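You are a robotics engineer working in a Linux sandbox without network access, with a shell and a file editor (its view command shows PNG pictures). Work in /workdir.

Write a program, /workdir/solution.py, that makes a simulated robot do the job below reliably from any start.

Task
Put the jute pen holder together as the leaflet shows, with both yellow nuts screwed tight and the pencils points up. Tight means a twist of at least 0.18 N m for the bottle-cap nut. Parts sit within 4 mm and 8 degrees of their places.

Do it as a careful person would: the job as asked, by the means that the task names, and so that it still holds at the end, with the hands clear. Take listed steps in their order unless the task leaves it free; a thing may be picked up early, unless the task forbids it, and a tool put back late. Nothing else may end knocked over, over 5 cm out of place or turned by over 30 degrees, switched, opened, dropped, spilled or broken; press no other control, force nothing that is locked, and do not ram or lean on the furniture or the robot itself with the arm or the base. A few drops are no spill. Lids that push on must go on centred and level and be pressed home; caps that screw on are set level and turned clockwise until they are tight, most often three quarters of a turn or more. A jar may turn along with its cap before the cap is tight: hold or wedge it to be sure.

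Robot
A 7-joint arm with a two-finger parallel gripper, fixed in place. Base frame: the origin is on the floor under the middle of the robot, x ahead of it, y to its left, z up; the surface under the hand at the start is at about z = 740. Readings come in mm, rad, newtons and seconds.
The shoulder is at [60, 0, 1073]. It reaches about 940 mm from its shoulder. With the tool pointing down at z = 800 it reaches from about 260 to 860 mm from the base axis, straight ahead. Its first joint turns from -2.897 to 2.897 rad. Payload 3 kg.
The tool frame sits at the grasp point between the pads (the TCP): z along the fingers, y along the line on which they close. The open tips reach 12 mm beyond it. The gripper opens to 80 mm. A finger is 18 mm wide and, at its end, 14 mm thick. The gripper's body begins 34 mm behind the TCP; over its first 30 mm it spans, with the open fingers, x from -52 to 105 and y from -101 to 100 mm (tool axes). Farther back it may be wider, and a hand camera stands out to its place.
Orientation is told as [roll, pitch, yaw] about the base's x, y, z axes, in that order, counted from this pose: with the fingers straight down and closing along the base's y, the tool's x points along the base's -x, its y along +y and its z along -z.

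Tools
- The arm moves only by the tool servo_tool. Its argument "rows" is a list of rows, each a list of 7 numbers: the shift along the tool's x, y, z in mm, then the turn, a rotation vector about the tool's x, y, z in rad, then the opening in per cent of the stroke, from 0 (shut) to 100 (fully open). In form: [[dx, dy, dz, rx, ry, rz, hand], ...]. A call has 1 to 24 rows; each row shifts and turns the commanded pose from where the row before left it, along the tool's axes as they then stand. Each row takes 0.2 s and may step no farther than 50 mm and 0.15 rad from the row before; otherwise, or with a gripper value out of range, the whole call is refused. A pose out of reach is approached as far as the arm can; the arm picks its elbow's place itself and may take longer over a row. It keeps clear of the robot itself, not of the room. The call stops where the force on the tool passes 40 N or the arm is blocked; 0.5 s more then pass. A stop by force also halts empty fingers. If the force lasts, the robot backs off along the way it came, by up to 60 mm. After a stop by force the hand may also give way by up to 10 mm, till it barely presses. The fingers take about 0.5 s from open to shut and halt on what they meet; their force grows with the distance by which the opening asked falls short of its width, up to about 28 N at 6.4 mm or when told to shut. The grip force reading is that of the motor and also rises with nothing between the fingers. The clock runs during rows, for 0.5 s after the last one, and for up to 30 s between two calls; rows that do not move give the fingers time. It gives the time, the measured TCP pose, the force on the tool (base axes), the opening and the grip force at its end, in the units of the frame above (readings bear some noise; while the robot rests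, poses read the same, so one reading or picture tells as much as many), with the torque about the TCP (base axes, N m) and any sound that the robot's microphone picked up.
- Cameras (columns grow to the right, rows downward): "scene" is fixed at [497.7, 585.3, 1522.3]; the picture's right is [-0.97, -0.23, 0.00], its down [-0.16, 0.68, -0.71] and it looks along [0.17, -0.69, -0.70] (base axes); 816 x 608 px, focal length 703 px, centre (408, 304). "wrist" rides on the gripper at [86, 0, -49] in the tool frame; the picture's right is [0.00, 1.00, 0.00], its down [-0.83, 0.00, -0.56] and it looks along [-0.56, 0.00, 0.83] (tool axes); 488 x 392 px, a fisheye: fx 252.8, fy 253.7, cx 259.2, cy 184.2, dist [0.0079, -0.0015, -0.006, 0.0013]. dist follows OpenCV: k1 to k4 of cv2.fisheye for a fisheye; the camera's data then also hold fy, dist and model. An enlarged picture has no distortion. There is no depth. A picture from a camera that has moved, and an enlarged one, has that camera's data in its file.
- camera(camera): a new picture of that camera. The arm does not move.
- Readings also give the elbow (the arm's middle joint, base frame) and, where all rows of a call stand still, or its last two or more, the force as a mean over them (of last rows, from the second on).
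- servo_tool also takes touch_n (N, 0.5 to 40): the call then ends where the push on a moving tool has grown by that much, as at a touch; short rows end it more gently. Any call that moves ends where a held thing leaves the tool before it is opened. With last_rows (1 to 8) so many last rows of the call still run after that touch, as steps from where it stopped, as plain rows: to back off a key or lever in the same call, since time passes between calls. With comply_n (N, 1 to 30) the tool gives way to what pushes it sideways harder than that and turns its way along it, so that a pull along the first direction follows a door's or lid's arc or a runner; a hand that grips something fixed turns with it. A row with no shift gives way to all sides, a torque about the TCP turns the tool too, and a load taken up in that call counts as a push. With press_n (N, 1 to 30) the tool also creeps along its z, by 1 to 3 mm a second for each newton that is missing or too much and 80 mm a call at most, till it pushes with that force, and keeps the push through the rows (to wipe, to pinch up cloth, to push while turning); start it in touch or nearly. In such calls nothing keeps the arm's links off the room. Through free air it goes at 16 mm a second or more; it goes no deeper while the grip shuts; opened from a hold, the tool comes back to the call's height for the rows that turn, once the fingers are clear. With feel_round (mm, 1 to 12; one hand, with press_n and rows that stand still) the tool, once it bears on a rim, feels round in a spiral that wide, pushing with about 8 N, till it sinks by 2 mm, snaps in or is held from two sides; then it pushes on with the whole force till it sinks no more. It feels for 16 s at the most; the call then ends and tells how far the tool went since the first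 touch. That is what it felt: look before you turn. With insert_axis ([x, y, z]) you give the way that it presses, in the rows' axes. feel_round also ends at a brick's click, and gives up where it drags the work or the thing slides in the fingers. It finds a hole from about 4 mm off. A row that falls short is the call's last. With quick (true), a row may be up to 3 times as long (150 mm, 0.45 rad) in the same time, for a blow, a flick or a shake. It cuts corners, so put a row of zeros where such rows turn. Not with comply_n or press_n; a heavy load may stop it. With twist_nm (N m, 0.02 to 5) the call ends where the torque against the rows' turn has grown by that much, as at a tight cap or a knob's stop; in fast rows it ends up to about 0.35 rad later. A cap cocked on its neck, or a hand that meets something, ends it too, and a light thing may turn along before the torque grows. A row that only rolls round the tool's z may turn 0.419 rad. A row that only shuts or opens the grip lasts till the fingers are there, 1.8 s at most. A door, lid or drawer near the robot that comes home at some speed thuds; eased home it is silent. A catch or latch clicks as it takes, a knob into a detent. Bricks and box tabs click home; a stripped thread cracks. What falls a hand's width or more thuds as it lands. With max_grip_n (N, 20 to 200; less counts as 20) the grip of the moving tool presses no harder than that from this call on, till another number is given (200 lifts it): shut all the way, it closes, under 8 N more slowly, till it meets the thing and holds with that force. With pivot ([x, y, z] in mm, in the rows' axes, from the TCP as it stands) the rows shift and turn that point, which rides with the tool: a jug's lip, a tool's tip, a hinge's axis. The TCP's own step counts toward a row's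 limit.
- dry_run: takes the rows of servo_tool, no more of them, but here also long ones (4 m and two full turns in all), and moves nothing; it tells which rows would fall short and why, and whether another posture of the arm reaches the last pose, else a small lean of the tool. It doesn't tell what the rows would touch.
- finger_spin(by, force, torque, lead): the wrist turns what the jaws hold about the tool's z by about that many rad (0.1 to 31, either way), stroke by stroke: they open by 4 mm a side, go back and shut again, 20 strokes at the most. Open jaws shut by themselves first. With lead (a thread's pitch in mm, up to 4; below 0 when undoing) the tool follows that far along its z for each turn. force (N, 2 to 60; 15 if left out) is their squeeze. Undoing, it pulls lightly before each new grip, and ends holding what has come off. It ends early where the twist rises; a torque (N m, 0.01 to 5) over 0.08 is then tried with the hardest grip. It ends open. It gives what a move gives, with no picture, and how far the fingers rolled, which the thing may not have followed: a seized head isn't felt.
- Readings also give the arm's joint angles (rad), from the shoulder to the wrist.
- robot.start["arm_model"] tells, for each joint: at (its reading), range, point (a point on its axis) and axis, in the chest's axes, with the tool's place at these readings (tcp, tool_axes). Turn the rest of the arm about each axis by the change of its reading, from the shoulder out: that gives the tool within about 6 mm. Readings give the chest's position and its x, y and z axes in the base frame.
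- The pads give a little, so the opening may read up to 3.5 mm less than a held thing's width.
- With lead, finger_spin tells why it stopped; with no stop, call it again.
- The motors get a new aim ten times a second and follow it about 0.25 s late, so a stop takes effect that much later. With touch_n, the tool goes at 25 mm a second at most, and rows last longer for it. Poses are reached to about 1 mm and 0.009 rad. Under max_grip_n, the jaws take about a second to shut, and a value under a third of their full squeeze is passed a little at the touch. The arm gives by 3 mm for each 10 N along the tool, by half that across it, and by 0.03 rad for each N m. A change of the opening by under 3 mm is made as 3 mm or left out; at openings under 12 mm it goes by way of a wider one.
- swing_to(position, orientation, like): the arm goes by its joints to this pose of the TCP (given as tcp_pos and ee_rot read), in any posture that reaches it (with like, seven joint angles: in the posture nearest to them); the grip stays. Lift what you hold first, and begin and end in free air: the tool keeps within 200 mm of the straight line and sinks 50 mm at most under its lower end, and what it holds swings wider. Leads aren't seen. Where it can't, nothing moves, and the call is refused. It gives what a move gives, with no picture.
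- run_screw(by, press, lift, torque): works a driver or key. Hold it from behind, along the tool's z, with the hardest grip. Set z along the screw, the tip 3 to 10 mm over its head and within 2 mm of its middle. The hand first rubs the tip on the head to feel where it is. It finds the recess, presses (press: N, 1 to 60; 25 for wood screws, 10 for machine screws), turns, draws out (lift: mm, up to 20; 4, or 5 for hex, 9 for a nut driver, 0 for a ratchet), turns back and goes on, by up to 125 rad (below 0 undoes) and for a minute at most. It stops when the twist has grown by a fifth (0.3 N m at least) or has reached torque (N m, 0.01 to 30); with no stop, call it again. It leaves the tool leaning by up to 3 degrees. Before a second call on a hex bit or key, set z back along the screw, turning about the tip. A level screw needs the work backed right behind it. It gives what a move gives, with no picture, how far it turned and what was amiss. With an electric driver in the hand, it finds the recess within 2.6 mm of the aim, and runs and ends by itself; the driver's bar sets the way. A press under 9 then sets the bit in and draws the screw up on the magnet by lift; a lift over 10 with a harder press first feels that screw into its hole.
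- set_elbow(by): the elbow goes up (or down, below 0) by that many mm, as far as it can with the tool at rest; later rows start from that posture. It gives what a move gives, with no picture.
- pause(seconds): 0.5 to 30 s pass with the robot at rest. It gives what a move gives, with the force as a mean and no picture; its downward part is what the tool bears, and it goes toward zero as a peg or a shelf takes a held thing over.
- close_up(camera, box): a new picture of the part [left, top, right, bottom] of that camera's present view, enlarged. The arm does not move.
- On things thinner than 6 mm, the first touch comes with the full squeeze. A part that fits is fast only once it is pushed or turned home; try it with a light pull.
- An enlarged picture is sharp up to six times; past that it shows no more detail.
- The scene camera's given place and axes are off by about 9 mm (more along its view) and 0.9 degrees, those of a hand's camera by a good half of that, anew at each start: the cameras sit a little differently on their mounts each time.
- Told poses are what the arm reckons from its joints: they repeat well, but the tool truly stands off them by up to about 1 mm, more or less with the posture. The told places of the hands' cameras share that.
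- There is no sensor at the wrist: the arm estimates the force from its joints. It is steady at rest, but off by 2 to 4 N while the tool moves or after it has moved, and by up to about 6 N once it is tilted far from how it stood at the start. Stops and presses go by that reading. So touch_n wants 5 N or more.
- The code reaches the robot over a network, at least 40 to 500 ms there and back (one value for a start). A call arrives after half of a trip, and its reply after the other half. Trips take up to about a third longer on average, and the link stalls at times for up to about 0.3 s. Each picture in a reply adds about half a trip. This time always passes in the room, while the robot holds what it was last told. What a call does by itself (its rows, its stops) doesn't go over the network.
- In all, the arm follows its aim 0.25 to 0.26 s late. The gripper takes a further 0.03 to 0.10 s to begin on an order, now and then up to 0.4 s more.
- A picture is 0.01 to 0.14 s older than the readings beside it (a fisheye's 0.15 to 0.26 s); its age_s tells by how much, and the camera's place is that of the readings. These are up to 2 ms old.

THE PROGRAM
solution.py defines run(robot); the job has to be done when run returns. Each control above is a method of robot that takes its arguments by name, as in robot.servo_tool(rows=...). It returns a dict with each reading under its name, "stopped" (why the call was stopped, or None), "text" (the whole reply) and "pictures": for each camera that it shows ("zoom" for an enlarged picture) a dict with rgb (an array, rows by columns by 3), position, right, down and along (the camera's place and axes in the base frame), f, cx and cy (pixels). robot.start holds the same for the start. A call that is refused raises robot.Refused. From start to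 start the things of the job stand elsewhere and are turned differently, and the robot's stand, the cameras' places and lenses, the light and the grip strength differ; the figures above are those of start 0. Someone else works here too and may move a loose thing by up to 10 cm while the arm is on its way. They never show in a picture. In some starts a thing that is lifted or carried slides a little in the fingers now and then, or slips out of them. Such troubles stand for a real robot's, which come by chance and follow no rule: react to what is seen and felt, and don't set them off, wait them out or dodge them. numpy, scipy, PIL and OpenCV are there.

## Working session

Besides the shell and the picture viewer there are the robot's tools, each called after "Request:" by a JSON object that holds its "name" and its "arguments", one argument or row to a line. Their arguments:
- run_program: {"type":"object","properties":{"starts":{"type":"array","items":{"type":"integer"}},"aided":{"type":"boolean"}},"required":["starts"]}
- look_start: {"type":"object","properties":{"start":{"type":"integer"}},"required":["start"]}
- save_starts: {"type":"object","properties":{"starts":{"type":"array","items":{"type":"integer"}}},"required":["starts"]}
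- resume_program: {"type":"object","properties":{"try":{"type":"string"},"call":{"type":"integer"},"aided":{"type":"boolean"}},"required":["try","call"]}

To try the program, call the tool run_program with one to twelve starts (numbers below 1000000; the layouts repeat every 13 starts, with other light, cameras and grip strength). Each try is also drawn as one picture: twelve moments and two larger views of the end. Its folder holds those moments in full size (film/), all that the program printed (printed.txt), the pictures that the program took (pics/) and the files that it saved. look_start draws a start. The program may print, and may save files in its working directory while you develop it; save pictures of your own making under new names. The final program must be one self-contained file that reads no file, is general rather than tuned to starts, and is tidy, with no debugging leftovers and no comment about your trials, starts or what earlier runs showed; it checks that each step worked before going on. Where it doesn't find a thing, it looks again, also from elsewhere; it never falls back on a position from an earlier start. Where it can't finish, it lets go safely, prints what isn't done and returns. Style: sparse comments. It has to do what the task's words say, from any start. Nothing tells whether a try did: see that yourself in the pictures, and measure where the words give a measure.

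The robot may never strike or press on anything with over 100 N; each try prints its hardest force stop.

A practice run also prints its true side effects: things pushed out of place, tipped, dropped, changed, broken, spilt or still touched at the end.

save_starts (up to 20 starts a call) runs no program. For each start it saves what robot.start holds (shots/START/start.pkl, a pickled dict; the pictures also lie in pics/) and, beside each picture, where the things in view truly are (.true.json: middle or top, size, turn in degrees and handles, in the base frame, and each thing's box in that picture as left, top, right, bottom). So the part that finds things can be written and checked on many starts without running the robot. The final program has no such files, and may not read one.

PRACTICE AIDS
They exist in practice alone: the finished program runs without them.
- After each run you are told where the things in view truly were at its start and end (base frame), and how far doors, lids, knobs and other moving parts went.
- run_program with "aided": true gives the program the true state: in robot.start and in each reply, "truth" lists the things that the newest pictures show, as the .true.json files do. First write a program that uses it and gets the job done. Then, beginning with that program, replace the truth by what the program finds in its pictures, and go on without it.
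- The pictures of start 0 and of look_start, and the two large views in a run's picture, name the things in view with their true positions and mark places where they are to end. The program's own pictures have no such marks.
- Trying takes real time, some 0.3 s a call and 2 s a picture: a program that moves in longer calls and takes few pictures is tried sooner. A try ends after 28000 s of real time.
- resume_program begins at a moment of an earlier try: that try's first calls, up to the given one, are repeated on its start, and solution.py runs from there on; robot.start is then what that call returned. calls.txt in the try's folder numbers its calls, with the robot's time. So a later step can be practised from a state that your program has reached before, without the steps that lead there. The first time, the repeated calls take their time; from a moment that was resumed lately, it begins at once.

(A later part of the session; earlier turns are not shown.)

```bash
cd /workdir; ls -la . src; wc -l src/*; cat src/a_core.py src/b_view.py src/c_solid.py
```

```text
.:
total 128
drwxr-xr-x  8 agent agent  4096 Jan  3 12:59 .
drwxr-xr-x 22 root  root   4096 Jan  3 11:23 ..
-rw-r--r--  1 agent agent  1786 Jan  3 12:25 cal.pkl
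-rw-r--r--  1 agent agent  2730 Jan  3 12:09 dev.py
-rw-r--r--  1 agent agent  1485 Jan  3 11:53 exp0.py
-rw-r--r--  1 agent agent  3008 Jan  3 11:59 exp1.py
-rw-r--r--  1 agent agent  1850 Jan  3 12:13 exp2.py
-rw-r--r--  1 agent agent   628 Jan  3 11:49 mont.py
drwxr-xr-x  2 agent agent  4096 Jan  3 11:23 pics
drwxr-xr-x 19 agent agent  4096 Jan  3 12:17 runs
drwxr-xr-x 35 agent agent  4096 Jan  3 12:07 shots
-rw-r--r--  1 agent agent 30060 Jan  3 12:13 solution.py
drwxr-xr-x  2 agent agent  4096 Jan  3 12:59 src
drwxr-xr-x  3 agent agent  4096 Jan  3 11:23 start0
-rw-r--r--  1 agent agent  3369 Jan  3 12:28 survey_load.py
-rw-r--r--  1 agent agent   367 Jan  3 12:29 survey_load2.py
-rw-r--r--  1 agent agent  1128 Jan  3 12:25 t_cal.py
-rw-r--r--  1 agent agent   618 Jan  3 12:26 t_cal2.py
-rw-r--r--  1 agent agent   466 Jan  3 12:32 t_clut.py
-rw-r--r--  1 agent agent  1559 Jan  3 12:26 t_col.py
-rw-r--r--  1 agent agent  1469 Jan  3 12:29 t_det.py
-rw-r--r--  1 agent agent   715 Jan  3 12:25 t_fing.py
-rw-r--r--  1 agent agent  3341 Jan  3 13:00 t_plan.py
-rw-r--r--  1 agent agent  1255 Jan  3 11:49 tab.py
drwxr-xr-x  2 agent agent  4096 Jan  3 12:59 v

src:
total 68
drwxr-xr-x 2 agent agent  4096 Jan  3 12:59 .
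drwxr-xr-x 8 agent agent  4096 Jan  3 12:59 ..
-rw-r--r-- 1 agent agent  5166 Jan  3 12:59 a_core.py
-rw-r--r-- 1 agent agent  2953 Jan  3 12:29 b_view.py
-rw-r--r-- 1 agent agent  5911 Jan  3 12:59 c_solid.py
-rw-r--r-- 1 agent agent  3971 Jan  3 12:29 d_parts.py
-rw-r--r-- 1 agent agent 10036 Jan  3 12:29 e_fit.py
-rw-r--r-- 1 agent agent  4218 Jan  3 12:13 f_arm.py
-rw-r--r-- 1 agent agent  4010 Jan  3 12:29 g_chart.py
-rw-r--r-- 1 agent agent  1335 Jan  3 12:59 g_world.py
-rw-r--r-- 1 agent agent  7514 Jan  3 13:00 h_plan.py
  153 src/a_core.py
   61 src/b_view.py
  135 src/c_solid.py
   82 src/d_parts.py
  213 src/e_fit.py
  110 src/f_arm.py
   77 src/g_chart.py
   27 src/g_world.py
  167 src/h_plan.py
 1025 total
"""Assembles the jute pen holder: cans, reels, yoke, nuts, bangles, dividers, pencils."""
import functools
import itertools

import cv2
import numpy as np
from scipy import ndimage
from scipy.spatial.transform import Rotation

EX, EY, EZ = np.eye(3)
DOWN = np.diag([-1.0, 1.0, -1.0])
DEG = np.pi / 180


class Failure(Exception):
    """A step could not be done."""


# ---------------------------------------------------------------- geometry

def unit(v):
    v = np.asarray(v, float)
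    return v / np.maximum(np.linalg.norm(v, axis=-1, keepdims=True), 1e-12)


def wrap(angle):
    return (angle + np.pi) % (2 * np.pi) - np.pi


def rot(vector):
    x, y, z = vector
    angle = (x * x + y * y + z * z) ** 0.5
    if angle < 1e-12:
        return np.eye(3)
    k = np.array([[0, -z, y], [z, 0, -x], [-y, x, 0]]) / angle
    return np.eye(3) + np.sin(angle) * k + (1 - np.cos(angle)) * (k @ k)


def rotvec(matrix):
    return Rotation.from_matrix(matrix).as_rotvec()


class Pose:
    def __init__(self, p=(0, 0, 0), R=None):
        self.p = np.array(p, float)
        self.R = np.eye(3) if R is None else np.array(R, float)

    def __mul__(self, other):
        return Pose(self.p + self.R @ other.p, self.R @ other.R)

    def __call__(self, points):
        return np.asarray(points, float) @ self.R.T + self.p

    def inv(self):
        return Pose(-self.R.T @ self.p, self.R.T)

    def moved(self, shift):
        return Pose(self.p + shift, self.R)

    def up(self, height):
        return self.moved(EZ * height)

    def turned(self, angle, about):
        turn = rot(EZ * angle)
        return Pose(about + turn @ (self.p - about), turn @ self.R)

    def nudged(self, d):
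        return self * Pose(d[:3], rot(d[3:6]))

    @property
    def yaw(self):
        return np.arctan2(self.R[1, 0], self.R[0, 0])

    @property
    def lean(self):
        return np.arccos(np.clip(abs(self.R[2, 2]), 0, 1))


def flat(x, y, z, yaw=0.0):
    return Pose((x, y, z), rot(EZ * yaw))


def tool_axes(yaw, tilt=0.0, roll=0.0):
    """Fingers down; a positive tilt lowers the camera's side."""
    return rot(EZ * yaw) @ rot(-EY * tilt) @ rot(EX * roll) @ DOWN


def reading_pose(reading):
    return Pose(reading["tcp_pos"], Rotation.from_euler("xyz", reading["ee_rot"]).as_matrix() @ DOWN)


# ---------------------------------------------------------------- kinematics

class Kinematics:
    def __init__(self, start):
        model = start["arm_model"]
        chest = Pose(start["chest position"], np.array(start["chest axes"]).T)
        self.at = np.array(model["at"])
        self.range = np.array(model["range"])
        self.range[3, 0] = 0.45
        self.points = chest(model["point"])
        self.axes = unit(np.array(model["axis"]) @ chest.R.T)
        self.tool = reading_pose(start)
        self.shoulder = self.points[0]

    def forward(self, q):
        """The tool's pose and each joint's point and axis."""
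        R, t = np.eye(3), np.zeros(3)
        points, axes = np.empty((7, 3)), np.empty((7, 3))
        for i in range(7):
            points[i], axes[i] = R @ self.points[i] + t, R @ self.axes[i]
            turn = rot(self.axes[i] * (q[i] - self.at[i]))
            t = t + R @ (self.points[i] - turn @ self.points[i])
            R = R @ turn
        return Pose(t, R) * self.tool, points, axes

    def solve(self, goal, q, margin=0.04, steps=40):
        """Joint angles near q that reach the goal, or None."""
        q = np.array(q, float)
        low, high = self.range[:, 0] + margin, self.range[:, 1] - margin
        for _ in range(steps):
            pose, points, axes = self.forward(q)
            error = np.r_[(goal.p - pose.p) / 300, rotvec(goal.R @ pose.R.T)]
            if np.abs(error).max() < 1e-3:
                return q
            jacobian = np.vstack([np.cross(axes, pose.p - points).T / 300, axes.T])
            free = np.ones(7, bool)
            for _ in range(3):
                part = jacobian * free
                step = part.T @ np.linalg.solve(part @ part.T + 1e-3 * np.eye(6), error)
                stuck = ((q <= low) & (step < 0)) | ((q >= high) & (step > 0))
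                if not stuck.any():
                    break
                free &= ~stuck
            q = np.clip(q + step * min(1, 0.4 / max(np.abs(step).max(), 1e-9)), low, high)
        return None

    def azimuth(self, point):
        return np.arctan2(point[1] - self.shoulder[1], point[0] - self.shoulder[0])

    def posture(self, goal):
        """Joint angles with the elbow up that reach the goal, or None."""
        wrist = goal((0, 0, -207)) - self.shoulder
        if np.linalg.norm(wrist) > 810:
            return None
        azimuth = self.azimuth(self.shoulder + wrist)
        roll = wrap(azimuth - np.arctan2(-goal.R[0, 1], goal.R[1, 1]) + 0.78) - 0.78
        return self.solve(goal, [azimuth, 0, 0, 2.1, 0, 1.0, np.clip(roll, -3.5, 1.95)])

    def strain(self, q):
        """Grows as the arm stretches out or a joint nears its limit."""
        room = np.minimum(q - self.range[:, 0], self.range[:, 1] - q)
        return 4 * max(0, 1.1 - q[3]) + 8 * np.maximum(0, 0.25 - np.delete(room, 3)).sum()


# ---------------------------------------------------------------- pictures

class View:
    """A picture, the camera's told pose and, for the wrist camera, the tool's pose."""

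    def __init__(self, picture, mount=None, width=None):
        self.rgb = np.asarray(picture["rgb"])[..., :3].astype(np.float32)
        u, _, vt = np.linalg.svd(np.array([picture["right"], picture["down"], picture["along"]]).T)
        self.told = Pose(picture["position"], u @ vt)
        self.camera = self.told
        self.tool = self.told * mount.inv() if mount else None
        self.width = width
        self.f = np.array([picture["f"], picture.get("fy", picture["f"])])
        self.centre = np.array([picture["cx"], picture["cy"]])
        self.dist = picture.get("dist") if picture.get("model") == "fisheye" else None

    def pixels(self, local):
        """Pixel coordinates of points given in the camera's axes."""
        if self.dist is None:
            xy = local[..., :2] / np.maximum(local[..., 2:], 1e-3)
        else:
            r = np.maximum(np.linalg.norm(local[..., :2], axis=-1, keepdims=True), 1e-9)
            t = np.arctan2(r, local[..., 2:])
            xy = local[..., :2] / r * t * np.polyval([*self.dist[::-1], 1], t * t)
        return xy * self.f + self.centre - 0.5

    def project(self, points, camera=None):
        camera = camera or self.camera
        return self.pixels((np.asarray(points, float) - camera.p) @ camera.R)

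    def rays(self, uv):
        """Directions of pixels in the camera's axes."""
        xy = (uv + 0.5 - self.centre) / self.f
        if self.dist is None:
            return unit(np.column_stack([xy, np.ones(len(xy))]))
        r = np.maximum(np.linalg.norm(xy, axis=1), 1e-9)
        t = np.linspace(0, 1.5, 200)
        t = np.interp(r, t * np.polyval([*self.dist[::-1], 1], t * t), t)
        return np.column_stack([xy / r[:, None] * np.sin(t)[:, None], np.cos(t)])

    def uncovered(self, things, spare=1):
        """Which pixels show none of these things."""
        h, w = self.rgb.shape[:2]
        uv = np.mgrid[1:h:3, 1:w:3][::-1]
        rays = self.rays(uv.reshape(2, -1).T)
        free = np.isinf(cast(things, self.camera.p, rays @ self.camera.R.T)[0]) & (rays[:, 2] > 0.5)
        free = ndimage.minimum_filter(free.reshape(uv.shape[1:]), 2 * spare + 1)
        return cv2.resize(free.astype(np.uint8), (w, h), interpolation=cv2.INTER_NEAREST) > 0

    def inside(self, uv, border=1):
        h, w = self.rgb.shape[:2]
        u, v = uv[..., 0], uv[..., 1]
        return (u >= border) & (v >= border) & (u <= w - 1 - border) & (v <= h - 1 - border)

    def sample(self, uv, image=None):
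        image = self.rgb if image is None else image
        grid = np.clip(uv, -1e4, 1e4).astype(np.float32).reshape(-1, uv.shape[-2], 2)
        out = cv2.remap(image, grid, None, cv2.INTER_LINEAR, borderMode=cv2.BORDER_REPLICATE)
        return out.reshape(uv.shape[:-1] + image.shape[2:])


# ---------------------------------------------------------------- solids

class Solid:
    """A box or an upright cylinder of one paint, perhaps with holes."""

    def __init__(self, round_, pose, half, paint, holes=()):
        self.round, self.pose, self.half = round_, pose, np.array(half, float)
        self.paint, self.holes = paint, holes

    def span(self, origin, rays):
        """Where rays enter and leave it."""
        o, d = (origin - self.pose.p) @ self.pose.R, rays @ self.pose.R
        d = np.where(np.abs(d) < 1e-9, 1e-9, d)
        a, b = (-self.half - o) / d, (self.half - o) / d
        enter, leave = np.minimum(a, b).max(1), np.maximum(a, b).min(1)
        if self.round:
            dd = (d[:, :2] ** 2).sum(1)
            middle = -(d[:, :2] @ o[:2]) / dd
            square = middle ** 2 - (o[:2] @ o[:2] - self.half[0] ** 2) / dd
            root = np.sqrt(np.maximum(square, 0))
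            enter = np.where(square > 0, np.maximum(enter, middle - root), np.inf)
            leave = np.minimum(leave, middle + root)
        return enter, leave

    def hit(self, origin, rays):
        """Depth and paint of what rays meet first."""
        enter, leave = self.span(origin, rays)
        paint = np.full(len(rays), self.paint, "U8")
        for hole in self.holes:
            a, b = hole.span(origin, rays)
            through = (a <= enter + 1e-3) & (b > enter)
            enter = np.where(through, b + 1e-3, enter)
            paint[through] = hole.paint
        return np.where((enter < leave) & (enter > 0), enter, np.inf), paint

    def edges(self, eye, step):
        """Points and tangents along its rims and outlines."""
        lines = []
        points, tangents = [], []
        if self.round:
            r, _, h = self.half
            angles = np.linspace(0, 2 * np.pi, max(16, int(2 * np.pi * r / step)), endpoint=False)
            c, s = np.cos(angles), np.sin(angles)
            for z in (-h, h):
                points.append(np.column_stack([r * c, r * s, np.full(len(c), z)]))
                tangents.append(np.column_stack([-s, c, 0 * c]))
            e = (eye - self.pose.p) @ self.pose.R
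            away = np.hypot(e[0], e[1])
            if away > r:
                for side in (-1, 1):
                    angle = np.arctan2(e[1], e[0]) + side * np.arccos(r / away)
                    lines.append((np.array([r * np.cos(angle), r * np.sin(angle), 0]), 2))
        else:
            for axis in range(3):
                for signs in itertools.product((-1, 1), repeat=2):
                    lines.append((np.insert(signs, axis, 0) * self.half, axis))
        for middle, axis in lines:
            n = max(1, int(2 * self.half[axis] / step))
            along = ((np.arange(n) + 0.5) / n * 2 - 1) * self.half[axis]
            points.append(middle + np.outer(along, np.eye(3)[axis]))
            tangents.append(np.tile(np.eye(3)[axis], (n, 1)))
        return self.pose(np.vstack(points)), np.vstack(tangents) @ self.pose.R.T

    def cloud(self):
        step = 3 if self.half.max() < 140 else 10
        x, y, z = (np.linspace(-h, h, int(2 * h / step) + 2) for h in self.half)
        if self.round:
            r = self.half[0]
            turns = np.linspace(0, 2 * np.pi, int(2 * np.pi * r / step) + 6, endpoint=False)
            polar = [(r, h) for h in z] + [(a, h) for a in np.arange(r - step, 0, -step) for h in z[[0, -1]]]
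            points = np.vstack([np.column_stack([a * np.cos(turns), a * np.sin(turns), h + 0 * turns])
                                for a, h in polar])
        else:
            faces = (x[[0, -1]], y, z), (x, y[[0, -1]], z), (x, y, z[[0, -1]])
            points = np.vstack([np.stack(np.meshgrid(*face), -1).reshape(-1, 3) for face in faces])
        points = self.pose(points)
        return points[self.distance(points) < 0.1]

    def distance(self, points):
        q = np.abs((points - self.pose.p) @ self.pose.R)
        if self.round:
            q = np.stack([np.hypot(q[..., 0], q[..., 1]), q[..., 2]], -1) - self.half[1:]
        else:
            q = q - self.half
        distance = np.linalg.norm(np.maximum(q, 0), axis=-1) + np.minimum(q.max(-1), 0)
        for hole in self.holes:
            if hole.half[0] > 15:
                q = (points - hole.pose.p) @ hole.pose.R
                distance = np.maximum(distance, hole.half[0] - np.hypot(q[..., 0], q[..., 1]))
        return distance


def box(xs, ys, zs, paint="", holes=()):
    limits = np.array([xs, ys, zs], float)
    return Solid(False, Pose(limits.mean(1)), np.abs(limits[:, 1] - limits[:, 0]) / 2, paint, holes)


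def disc(radius, zs, paint="", at=(0, 0), holes=()):
    return Solid(True, Pose((*at, np.mean(zs))), (radius, radius, (zs[1] - zs[0]) / 2), paint, holes)


def tube(outer, inner, zs, paint, at=(0, 0), lining=None):
    return disc(outer, zs, paint, at, [disc(inner, zs, lining or paint, at)])


class Thing:
    def __init__(self, kind, solids, pose):
        self.kind, self.solids, self.pose = kind, solids, pose

    def points(self):
        return self.pose(np.vstack([solid.cloud for solid in self.solids]))

    def at(self, pose):
        return Thing(self.kind, self.solids, pose)

    def distance(self, points):
        local = self.pose.inv()(points)
        return np.min([solid.distance(local) for solid in self.solids], 0)


def cast(things, eye, rays):
    """Depth, paint and owner of what each ray meets first."""
    depth = np.full(len(rays), np.inf)
    paint = np.full(len(rays), "", "U8")
    owner = np.full(len(rays), -1)
    for i, thing in enumerate(things):
        origin, local = thing.pose.inv()(eye), rays @ thing.pose.R
        for solid in thing.solids:
            d, p = solid.hit(origin, local)
            nearer = d < depth
            depth[nearer], paint[nearer], owner[nearer] = d[nearer], p[nearer], i
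    return depth, paint, owner
```

```bash
cd /workdir; cat src/d_parts.py src/e_fit.py src/f_arm.py
```

```text
# ---------------------------------------------------------------- the kit and the hand (mm)

SIDES = (-1, 1)
SLAB, BLOCK_TOP, COLLAR_TOP, STUD_TOP = 17, 45, 29, 66
ROW, CAN_X, STUD_X, HOLE_Y, HOLE_X = 16, 33, 105, -41, 42
TALL, SHORT, REEL, YOKE, NUT, BANGLE, DIVIDER, EARS, PENCIL = 117, 70, 34, 5, 15, 12, 56, 16, 135


def can(height):
    return [disc(24.9, (1.5, height - 0.8), "twine", holes=[disc(21.1, (2, height - 0.8), "copper")])]


def divider(paint, slot_up):
    thick, middle, top = (-1.9, 1.9), DIVIDER / 2, DIVIDER
    solids = [box((s * 2.5, s * 19.7), thick, (0, top - EARS), paint) for s in SIDES]
    solids += [box((s * 2.5, s * 25), thick, (top - EARS, top), paint) for s in SIDES]
    return solids + [box((-2.6, 2.6), thick, (0, middle) if slot_up else (middle, top), paint)]


def pencil(paint):
    """Its z runs from the butt to the point."""
    cone = [disc(3.2 - 0.56 * i, (116.5 + 3 * i, 119.5 + 3 * i), "cedar") for i in range(4)]
    return [disc(3.5, (0, 116.5), paint), *cone, disc(0.7, (128.5, PENCIL))]


SHAPES = {
    "base": [
        box((-124.9, 124.9), (-54.9, 54.9), (2.3, SLAB), "marble"),
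        box((-61.9, 61.9), (HOLE_Y - 11, HOLE_Y + 11), (SLAB, BLOCK_TOP - 0.4), "block",
            [disc(4.3, (SLAB + 2, BLOCK_TOP - 0.4), "hole", (i * HOLE_X, HOLE_Y)) for i in (-1, 0, 1)]),
        *(tube(29.2, 26.4, (SLAB, COLLAR_TOP - 0.9), "brass", (s * CAN_X, ROW)) for s in SIDES),
        *(disc(2.95, (SLAB, STUD_TOP - 1.2), "steel", (s * STUD_X, ROW)) for s in SIDES)],
    "tall can": can(TALL),
    "short can": can(SHORT),
    "reel": [disc(13.4, (0.3, 2.6), "beech"), disc(12.55, (2.6, REEL - 2.8), "thread"),
             disc(13.4, (REEL - 2.8, REEL - 0.5), "beech", holes=[disc(3.6, (0, REEL - 0.5), "hole")])],
    "yoke": [box((-66, 66), (-34.1, 34.1), (0.8, 4.2), "teal",
                 [disc(26.35, (0.8, 4.2), "teal", (s * CAN_X, 0)) for s in SIDES]),
             *(box((s * 66, s * 121.5), (-16.1, 16.1), (0.8, 4.2), "teal",
                   [disc(4.1, (0.8, 4.2), "teal", (s * STUD_X, 0))]) for s in SIDES)],
    "nut": [disc(14.85, (0, NUT - 1.3), "yellow")],
    "red bangle": [tube(29.85, 26.3, (0.9, BANGLE - 1.1), "red")],
    "green bangle": [tube(29.85, 26.3, (0.9, BANGLE - 1.1), "green")],
    "orange divider": divider("orange", True),
    "blue divider": divider("blue", False),
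    "leaflet": [Solid(False, Pose(R=rot(EX * -28.5 * DEG)) * Pose((0, 1, 150)), (211, 1, 150), "paper"),
                box((-211, 211), (150, 230), (0, 120))],
    "cradle": [*(box((s * 55, s * 65), (-34, 34), (0, 16)) for s in SIDES), box((-55, 55), (-7, 7), (0, 6))],
    "divider rack": [box((-30, 30), (-41, 41), (0, 17))],
    "pencil rack": [box((-43, 43), (-51, 51), (0, 4)),
                    *(box((s * 33, s * 43), (-51, 51), (4, 14.5)) for s in SIDES)],
    **{paint + " pencil": pencil(paint) for paint in ("red", "yellow", "blue")},
}


def part(kind, pose):
    return Thing(kind, SHAPES[kind], pose)


def fingers(opening, painted=False):
    pad, side = ("pad", "finger") if painted else ("", "")
    solids = []
    for s in SIDES:
        y = opening / 2
        solids += [box((-8.5, 8.5), (s * y, s * (y + 9.8)), (-5.5, 10.2), pad),
                   box((-8.5, 8.5), (s * (y + 9.8), s * (y + 14.8)), (-5.5, 10.2), side),
                   box((-10.5, 10.5), (s * (y + 8), s * (y + 20)), (-16, -4.5)),
                   box((-11, 11), (s * (y + 10), s * (y + 26)), (-36, -16))]
    return solids


def hand_body():
    camera = Solid(False, Pose((87, 0, -64), rot(EY * -34 * DEG)), (13, 13, 13), "")
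    stalk = Solid(False, Pose((54, 0, -82), rot(EY * -24 * DEG)), (28, 6, 6), "")
    return [box((-20, 20), (-101, 101), (-50, -34)), box((-25, 25), (-103, 101), (-80, -50)),
            box((-31, 31), (-104, 101), (-112, -80)), box((-52, -28), (-17, 17), (-85, -44)),
            camera, stalk, disc(45, (-175, -108)), box((-22, 22), (-100, 96), (-152, -112))]


HAND = hand_body()


# ---------------------------------------------------------------- fitting outlines

# hue and its tolerance in degrees, least and most saturation
PAINTS = {
    "teal": (177, 20, 0.28, 1.0),
    "green": (105, 45, 0.28, 1.0),
    "red": (2, 13, 0.46, 1.0),
    "yellow": (49, 11, 0.52, 1.0),
    "orange": (22, 10, 0.64, 1.0),
    "blue": (226, 20, 0.28, 1.0),
    "brass": (48, 9, 0.38, 1.0),
    "block": (18, 9, 0.24, 0.70),
    "copper": (14, 18, 0.72, 1.0),
    "beech": (39, 6, 0.28, 0.62),
    "twine": (31, 9, 0.22, 0.60),
    "wood": (31, 6, 0.24, 0.54),
    "marble": (0, 180, 0.0, 0.22),
    "paper": (0, 180, 0.0, 0.20),
    "thread": (0, 180, 0.0, 0.32),
    "steel": (0, 180, 0.0, 0.28),
    "finger": (0, 180, 0.0, 0.25),
}
WOOD = np.array([1.0, 0.8, 0.59])
DARK = ("hole", "pad")
CLOSE_TO_WOOD = ("beech", "twine")
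BLEACHED = ("yellow", "orange", "red", "beech")


def soft(x):
    return 0.5 + 0.5 * np.tanh(x)


def likeness(rgb, paint):
    hue, tolerance, least, most = PAINTS[paint]
    hsv = cv2.cvtColor(np.ascontiguousarray(rgb, np.float32), cv2.COLOR_RGB2HSV)
    glare = soft((rgb[..., 0] - 238) / 8) if paint in BLEACHED else 0
    off = np.abs((hsv[..., 0] - hue - 8 * glare + 180) % 360 - 180)
    like = soft((tolerance + 8 * glare - off) / 2.5) if tolerance < 180 else np.ones_like(off)
    if least > 0:
        like = like * soft((hsv[..., 1] - least * (1 - 0.45 * glare)) / 0.05)
    if most < 1:
        like = like * soft((most - hsv[..., 1]) / 0.05)
    return like


def white_balance(views):
    """Gains that give the commonest colour, the table's, its usual tint."""
    pixels = np.vstack([view.rgb[view.clear][::7] for view in views]) + 1
    tints, tint = np.log(pixels / pixels[:, :1]), np.log(WOOD)
    for reach in (0.4, 0.15, 0.08, 0.08):
        near = np.abs(tints - tint).max(1) < reach
        if near.any():
            tint = np.median(tints[near], 0)
    return (WOOD / np.exp(tint)).astype(np.float32)


def side_score(paint, near, far, far_known):
    """How well colours on the two sides of an edge fit a paint on the near side."""
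    if paint in DARK:
        return soft(np.log((far.sum(-1) + 20) / (near.sum(-1) + 20)) / 0.15 - 1)
    if paint not in PAINTS:
        return np.ones(near.shape[:-1])
    score = 0.05 + 0.95 * likeness(near, paint)
    if not far_known and paint not in CLOSE_TO_WOOD:
        score = score * (1 - 0.8 * likeness(far, paint))
    return score


class Outline:
    """Points where a thing's paint meets another in one view."""

    def __init__(self, view, camera, thing, others=(), step=2.0):
        self.view = view
        eye = thing.pose.inv()(camera.p)
        shapes = [s for solid in thing.solids if solid.paint for s in (solid, *solid.holes)]
        found = [shape.edges(eye, step) for shape in shapes]
        self.shape = np.concatenate([np.full(len(p), i) for i, (p, _) in enumerate(found)])
        self.points, tangents = (np.vstack(column) for column in zip(*found))
        self.across = unit(np.cross(tangents, self.points - eye))
        uv = view.project(thing.pose(self.points), camera)
        ahead = (thing.pose(self.points) - camera.p) @ camera.R[:, 2] > 10
        tangents = tangents[self.keep(view.inside(uv, 6) & ahead)]

        world, across = thing.pose(self.points), self.across @ thing.pose.R.T
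        reach = np.linalg.norm(world - camera.p, axis=1)
        offsets = np.array([-1.0, -0.04, 0.04, 1.0])
        rays = unit(world + offsets[:, None, None] * across - camera.p).reshape(-1, 3)
        depth, paint, owner = (a.reshape(4, -1) for a in cast([thing, *others], camera.p, rays))
        mine = (owner[1:3] == 0) & (np.abs(depth[1:3] - reach) < 2.5)
        clean = (paint[0] == paint[1]) & (paint[2] == paint[3]) & (paint[1] != paint[2])
        covered = ((owner > 0) & (depth < reach - 2.5)).any(0)
        painted = (mine & (paint[1:3] != "")).any(0)
        self.paints = paint[1:3].T
        tangents = tangents[self.keep(painted & clean & ~covered)]

        self.uv = view.project(thing.pose(self.points), camera)
        self.along = unit(view.project(thing.pose(self.points + 0.1 * tangents), camera) - self.uv)
        outward = (view.project(thing.pose(self.points + 0.1 * self.across), camera) - self.uv) * 10
        self.normal = self.along[:, ::-1] * (1, -1)
        self.scale = (outward * self.normal).sum(1)
        self.normal *= np.sign(self.scale)[:, None]
        self.scale = np.abs(self.scale)

    def keep(self, mask):
        for name in ("points", "across", "shape", "paints"):
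            if hasattr(self, name):
                setattr(self, name, getattr(self, name)[mask])
        return mask

    def scan(self, reach, taps):
        """Scores each place within reach (mm) across the outline as the edge."""
        self.pitch = np.maximum(reach * self.scale / taps, 0.7)
        self.taps = taps
        offsets = np.arange(-taps - 3, taps + 4) * self.pitch[:, None]
        line = self.uv[:, None] + offsets[..., None] * self.normal[:, None]
        spread = np.maximum(0.3 * self.scale, 1)[:, None, None] * self.along[:, None]
        colour = np.mean([self.view.sample(line + k * spread) for k in (-1, -0.5, 0, 0.5, 1)], 0)
        slope = ndimage.gaussian_filter1d(colour, 1.1, axis=1, order=1)[:, 3:-3]
        self.slope = np.linalg.norm(slope, axis=-1)
        contrast = self.slope / (colour[:, 3:-3].mean(-1) + 25)
        self.score = contrast / (contrast + 0.04) * self.view.inside(line[:, 3:-3])
        sides = colour[:, :-6], colour[:, 6:]
        for side in (0, 1):
            for paint in set(self.paints[:, side]):
                for known in (True, False):
                    rows = (self.paints[:, side] == paint) & ((self.paints[:, 1 - side] != "") == known)
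                    if rows.any():
                        self.score[rows] *= side_score(paint, sides[side][rows], sides[1 - side][rows], known)

    def match(self, expected, width):
        """Takes the best edge near each expected offset (pixels)."""
        rows = np.arange(len(self.uv))
        slope = self.slope
        peak = np.zeros(slope.shape, bool)
        peak[:, 1:-1] = (slope[:, 1:-1] >= slope[:, :-2]) & (slope[:, 1:-1] > slope[:, 2:])
        offsets = np.arange(-self.taps, self.taps + 1) * self.pitch[:, None]
        width = np.maximum(width * self.scale, 1.5 * self.pitch)[:, None]
        value = peak * self.score * np.exp(-0.5 * ((offsets - expected[:, None]) / width) ** 2)
        best = np.clip(value.argmax(1), 1, 2 * self.taps - 1)
        a, b, c = (slope[rows, best + k] for k in (-1, 0, 1))
        fine = np.clip(0.5 * (a - c) / np.minimum(a - 2 * b + c, -1e-6), -0.5, 0.5)
        self.offset = offsets[rows, best] + fine * self.pitch
        self.weight = self.score[rows, best] * (value[rows, best] > 0.03)

    def shift(self, camera, pose):
        return ((self.view.project(pose(self.points), camera) - self.uv) * self.normal).sum(1)


class Sight:
    """A thing in a view; place(x) gives the camera's and the thing's pose for parameters x."""

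    def __init__(self, view, thing, place, others=(), step=2.0):
        self.view, self.thing, self.place, self.others, self.step = view, thing, place, others, step

    def outline(self, x):
        camera, pose = self.place(x)
        outline = Outline(self.view, camera, self.thing.at(pose), self.others, self.step)
        nudges = np.eye(len(x)) * 1e-4
        outline.jacobian = np.column_stack([outline.shift(*self.place(x + d)) / 1e-4 for d in nudges])
        return outline


def fit(sights, sigma, trials=None, reaches=(2.5, 1.0), x=None):
    """Parameters that lay the outlines on the pictures' edges, and the share of them that fits."""
    sigma = np.asarray(sigma, float)
    x = np.zeros(len(sigma)) if x is None else np.array(x, float)
    if trials is not None:
        total = np.zeros(len(trials))
        for o in (sight.outline(x) for sight in sights):
            if len(o.uv):
                shifts = trials @ o.jacobian.T
                o.scan(np.percentile(np.abs(shifts / o.scale).max(0), 80) + 1, 30)
                score = ndimage.maximum_filter1d(o.score, 3, axis=1)
                index = np.rint(shifts / o.pitch).astype(int) + o.taps
                valid = (index >= 0) & (index <= 2 * o.taps)
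                total += (score[np.arange(len(o.uv)), np.clip(index, 0, 2 * o.taps)] * valid).sum(1)
        x = x + trials[total.argmax()]
    share = 0.0
    for reach in reaches:
        outlines = [o for o in (sight.outline(x) for sight in sights) if len(o.uv)]
        if sum(len(o.uv) for o in outlines) < 10:
            return x, 0.0
        for o in outlines:
            o.scan(reach, 14)
        scale = np.concatenate([o.scale for o in outlines])
        jacobian = np.vstack([o.jacobian for o in outlines]) / scale[:, None]
        step = np.zeros(len(x))
        for width in reach * np.array([0.7, 0.4, 0.25]):
            for o in outlines:
                o.match(o.jacobian @ step, width)
            offset = np.concatenate([o.offset for o in outlines]) / scale
            weight = np.concatenate([o.weight for o in outlines])
            noise = np.hypot(0.5 * width, 0.4 / scale)
            for _ in range(4):
                error = offset - jacobian @ step
                w = weight / (1 + (error / noise) ** 2) ** 2 / (2 * noise) ** 2
                normal = (jacobian.T * w) @ jacobian + np.diag(sigma ** -2)
                step = np.linalg.solve(normal, jacobian.T @ (w * offset) - x / sigma ** 2)
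        x = x + step
        error = offset - jacobian @ step
        share = np.mean((weight > 0.12) & (np.abs(error) < np.hypot(0.4, 0.8 / scale)))
    return x, float(share)


def grid(size, **axes):
    """Trial parameters: for each index ('i0', ...) a pair of reach and spacing."""
    ranges = [np.zeros(1)] * size
    for name, (reach, spacing) in axes.items():
        n = int(round(reach / spacing))
        ranges[int(name[1:])] = np.arange(-n, n + 1) * spacing
    return np.array(list(itertools.product(*ranges)))


# ---------------------------------------------------------------- arm and cameras

class Arm:
    def __init__(self, robot):
        self.robot, self.reading = robot, robot.start
        self.kin = Kinematics(robot.start)
        self.aim = self.pose
        self.opening = 80.0

    @property
    def pose(self):
        return reading_pose(self.reading)

    @property
    def joints(self):
        return np.array(self.reading["joint angles"])

    @property
    def width(self):
        return self.reading["grip_width"]

    def rows(self, poses, step, turn):
        rows, last = [], self.aim
        for pose in poses:
            spin = rotvec(last.R.T @ pose.R)
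            n = int(np.ceil(max(np.linalg.norm(pose.p - last.p) / step, np.linalg.norm(spin) / turn, 1e-9)))
            for i in range(n):
                shift = (pose.p - last.p) / n @ last.R @ rot(spin * i / n)
                rows.append([*map(float, shift), *map(float, spin / n), self.opening / 0.8])
            last = pose
        return rows

    def send(self, rows, **guard):
        for i in range(0, len(rows), 24):
            self.reading = self.robot.servo_tool(rows=rows[i:i + 24], **guard)
            if self.reading["stopped"]:
                return False
        return True

    def still(self, count):
        return [[0, 0, 0, 0, 0, 0, self.opening / 0.8]] * count

    def move(self, *poses, step=40, turn=0.14, rest=2, free=True, **guard):
        """Straight through the poses. A free move ends in the air, where the reading shows the aim."""
        done = self.send(self.rows(poses, step, turn) + self.still(rest), **guard)
        self.aim = self.pose if free or not done else poses[-1]
        return done

    def grip(self, opening, rows=4):
        self.opening = float(np.clip(opening, 0, 80))
        self.send(self.still(rows))

    def swing(self, pose, joints):
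        angles = Rotation.from_matrix(pose.R @ DOWN).as_euler("xyz")
        try:
            self.reading = self.robot.swing_to(position=pose.p.tolist(), orientation=angles.tolist(),
                                               like=[float(q) for q in joints])
        except self.robot.Refused:
            return False
        self.send(self.still(1))
        self.aim = self.pose
        return True


class Eyes:
    """Takes pictures and corrects them for the wrist camera's mounting and colour cast."""

    def __init__(self, arm):
        self.arm, self.robot = arm, arm.robot
        self.lens = View(self.robot.start["pictures"]["wrist"])
        self.mount = arm.pose.inv() * self.lens.told
        self.mounts = []
        self.correction = np.zeros(6)
        self.gains = np.ones(3, np.float32)

    def camera(self, tool):
        return (tool * self.mount).nudged(self.correction)

    def correct(self, view):
        view.tool = view.told * self.mount.inv()
        view.camera = view.told.nudged(self.correction)
        return view

    def wrist(self, picture):
        view = View(picture, self.mount, self.arm.width)
        view.rgb *= self.gains
        self.mounts.append(self.arm.pose.inv() * view.told)
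        return self.correct(view)

    def wide(self):
        return self.wrist(self.robot.camera(camera="wrist")["pictures"]["wrist"])

    def zoom(self, points, margin):
        """A close-up of these points and of margin (mm) round them; None if they are out of sight."""
        camera = self.camera(self.arm.pose)
        around = np.vstack([camera.R.T[:2], -camera.R.T[:2]]) * margin
        uv = self.lens.project((np.reshape(points, (-1, 1, 3)) + around).reshape(-1, 3), camera)
        size = self.lens.rgb.shape[1::-1]
        low, high = np.clip(uv.min(0), 0, size), np.clip(uv.max(0), 0, size)
        if (high - low).min() < 12:
            return None
        reply = self.robot.close_up(camera="wrist", box=[float(v) for v in (*low, *high)])
        return self.wrist(reply["pictures"]["zoom"])

    def looking_at(self, point, axes, distance, above=0.0):
        """The tool's pose that shows the point from that far, so much above the picture's middle."""
        camera = self.camera(Pose(R=axes))
        return Pose(point - distance * camera.R @ rot(EX * above) @ EZ - camera.p, axes)
```

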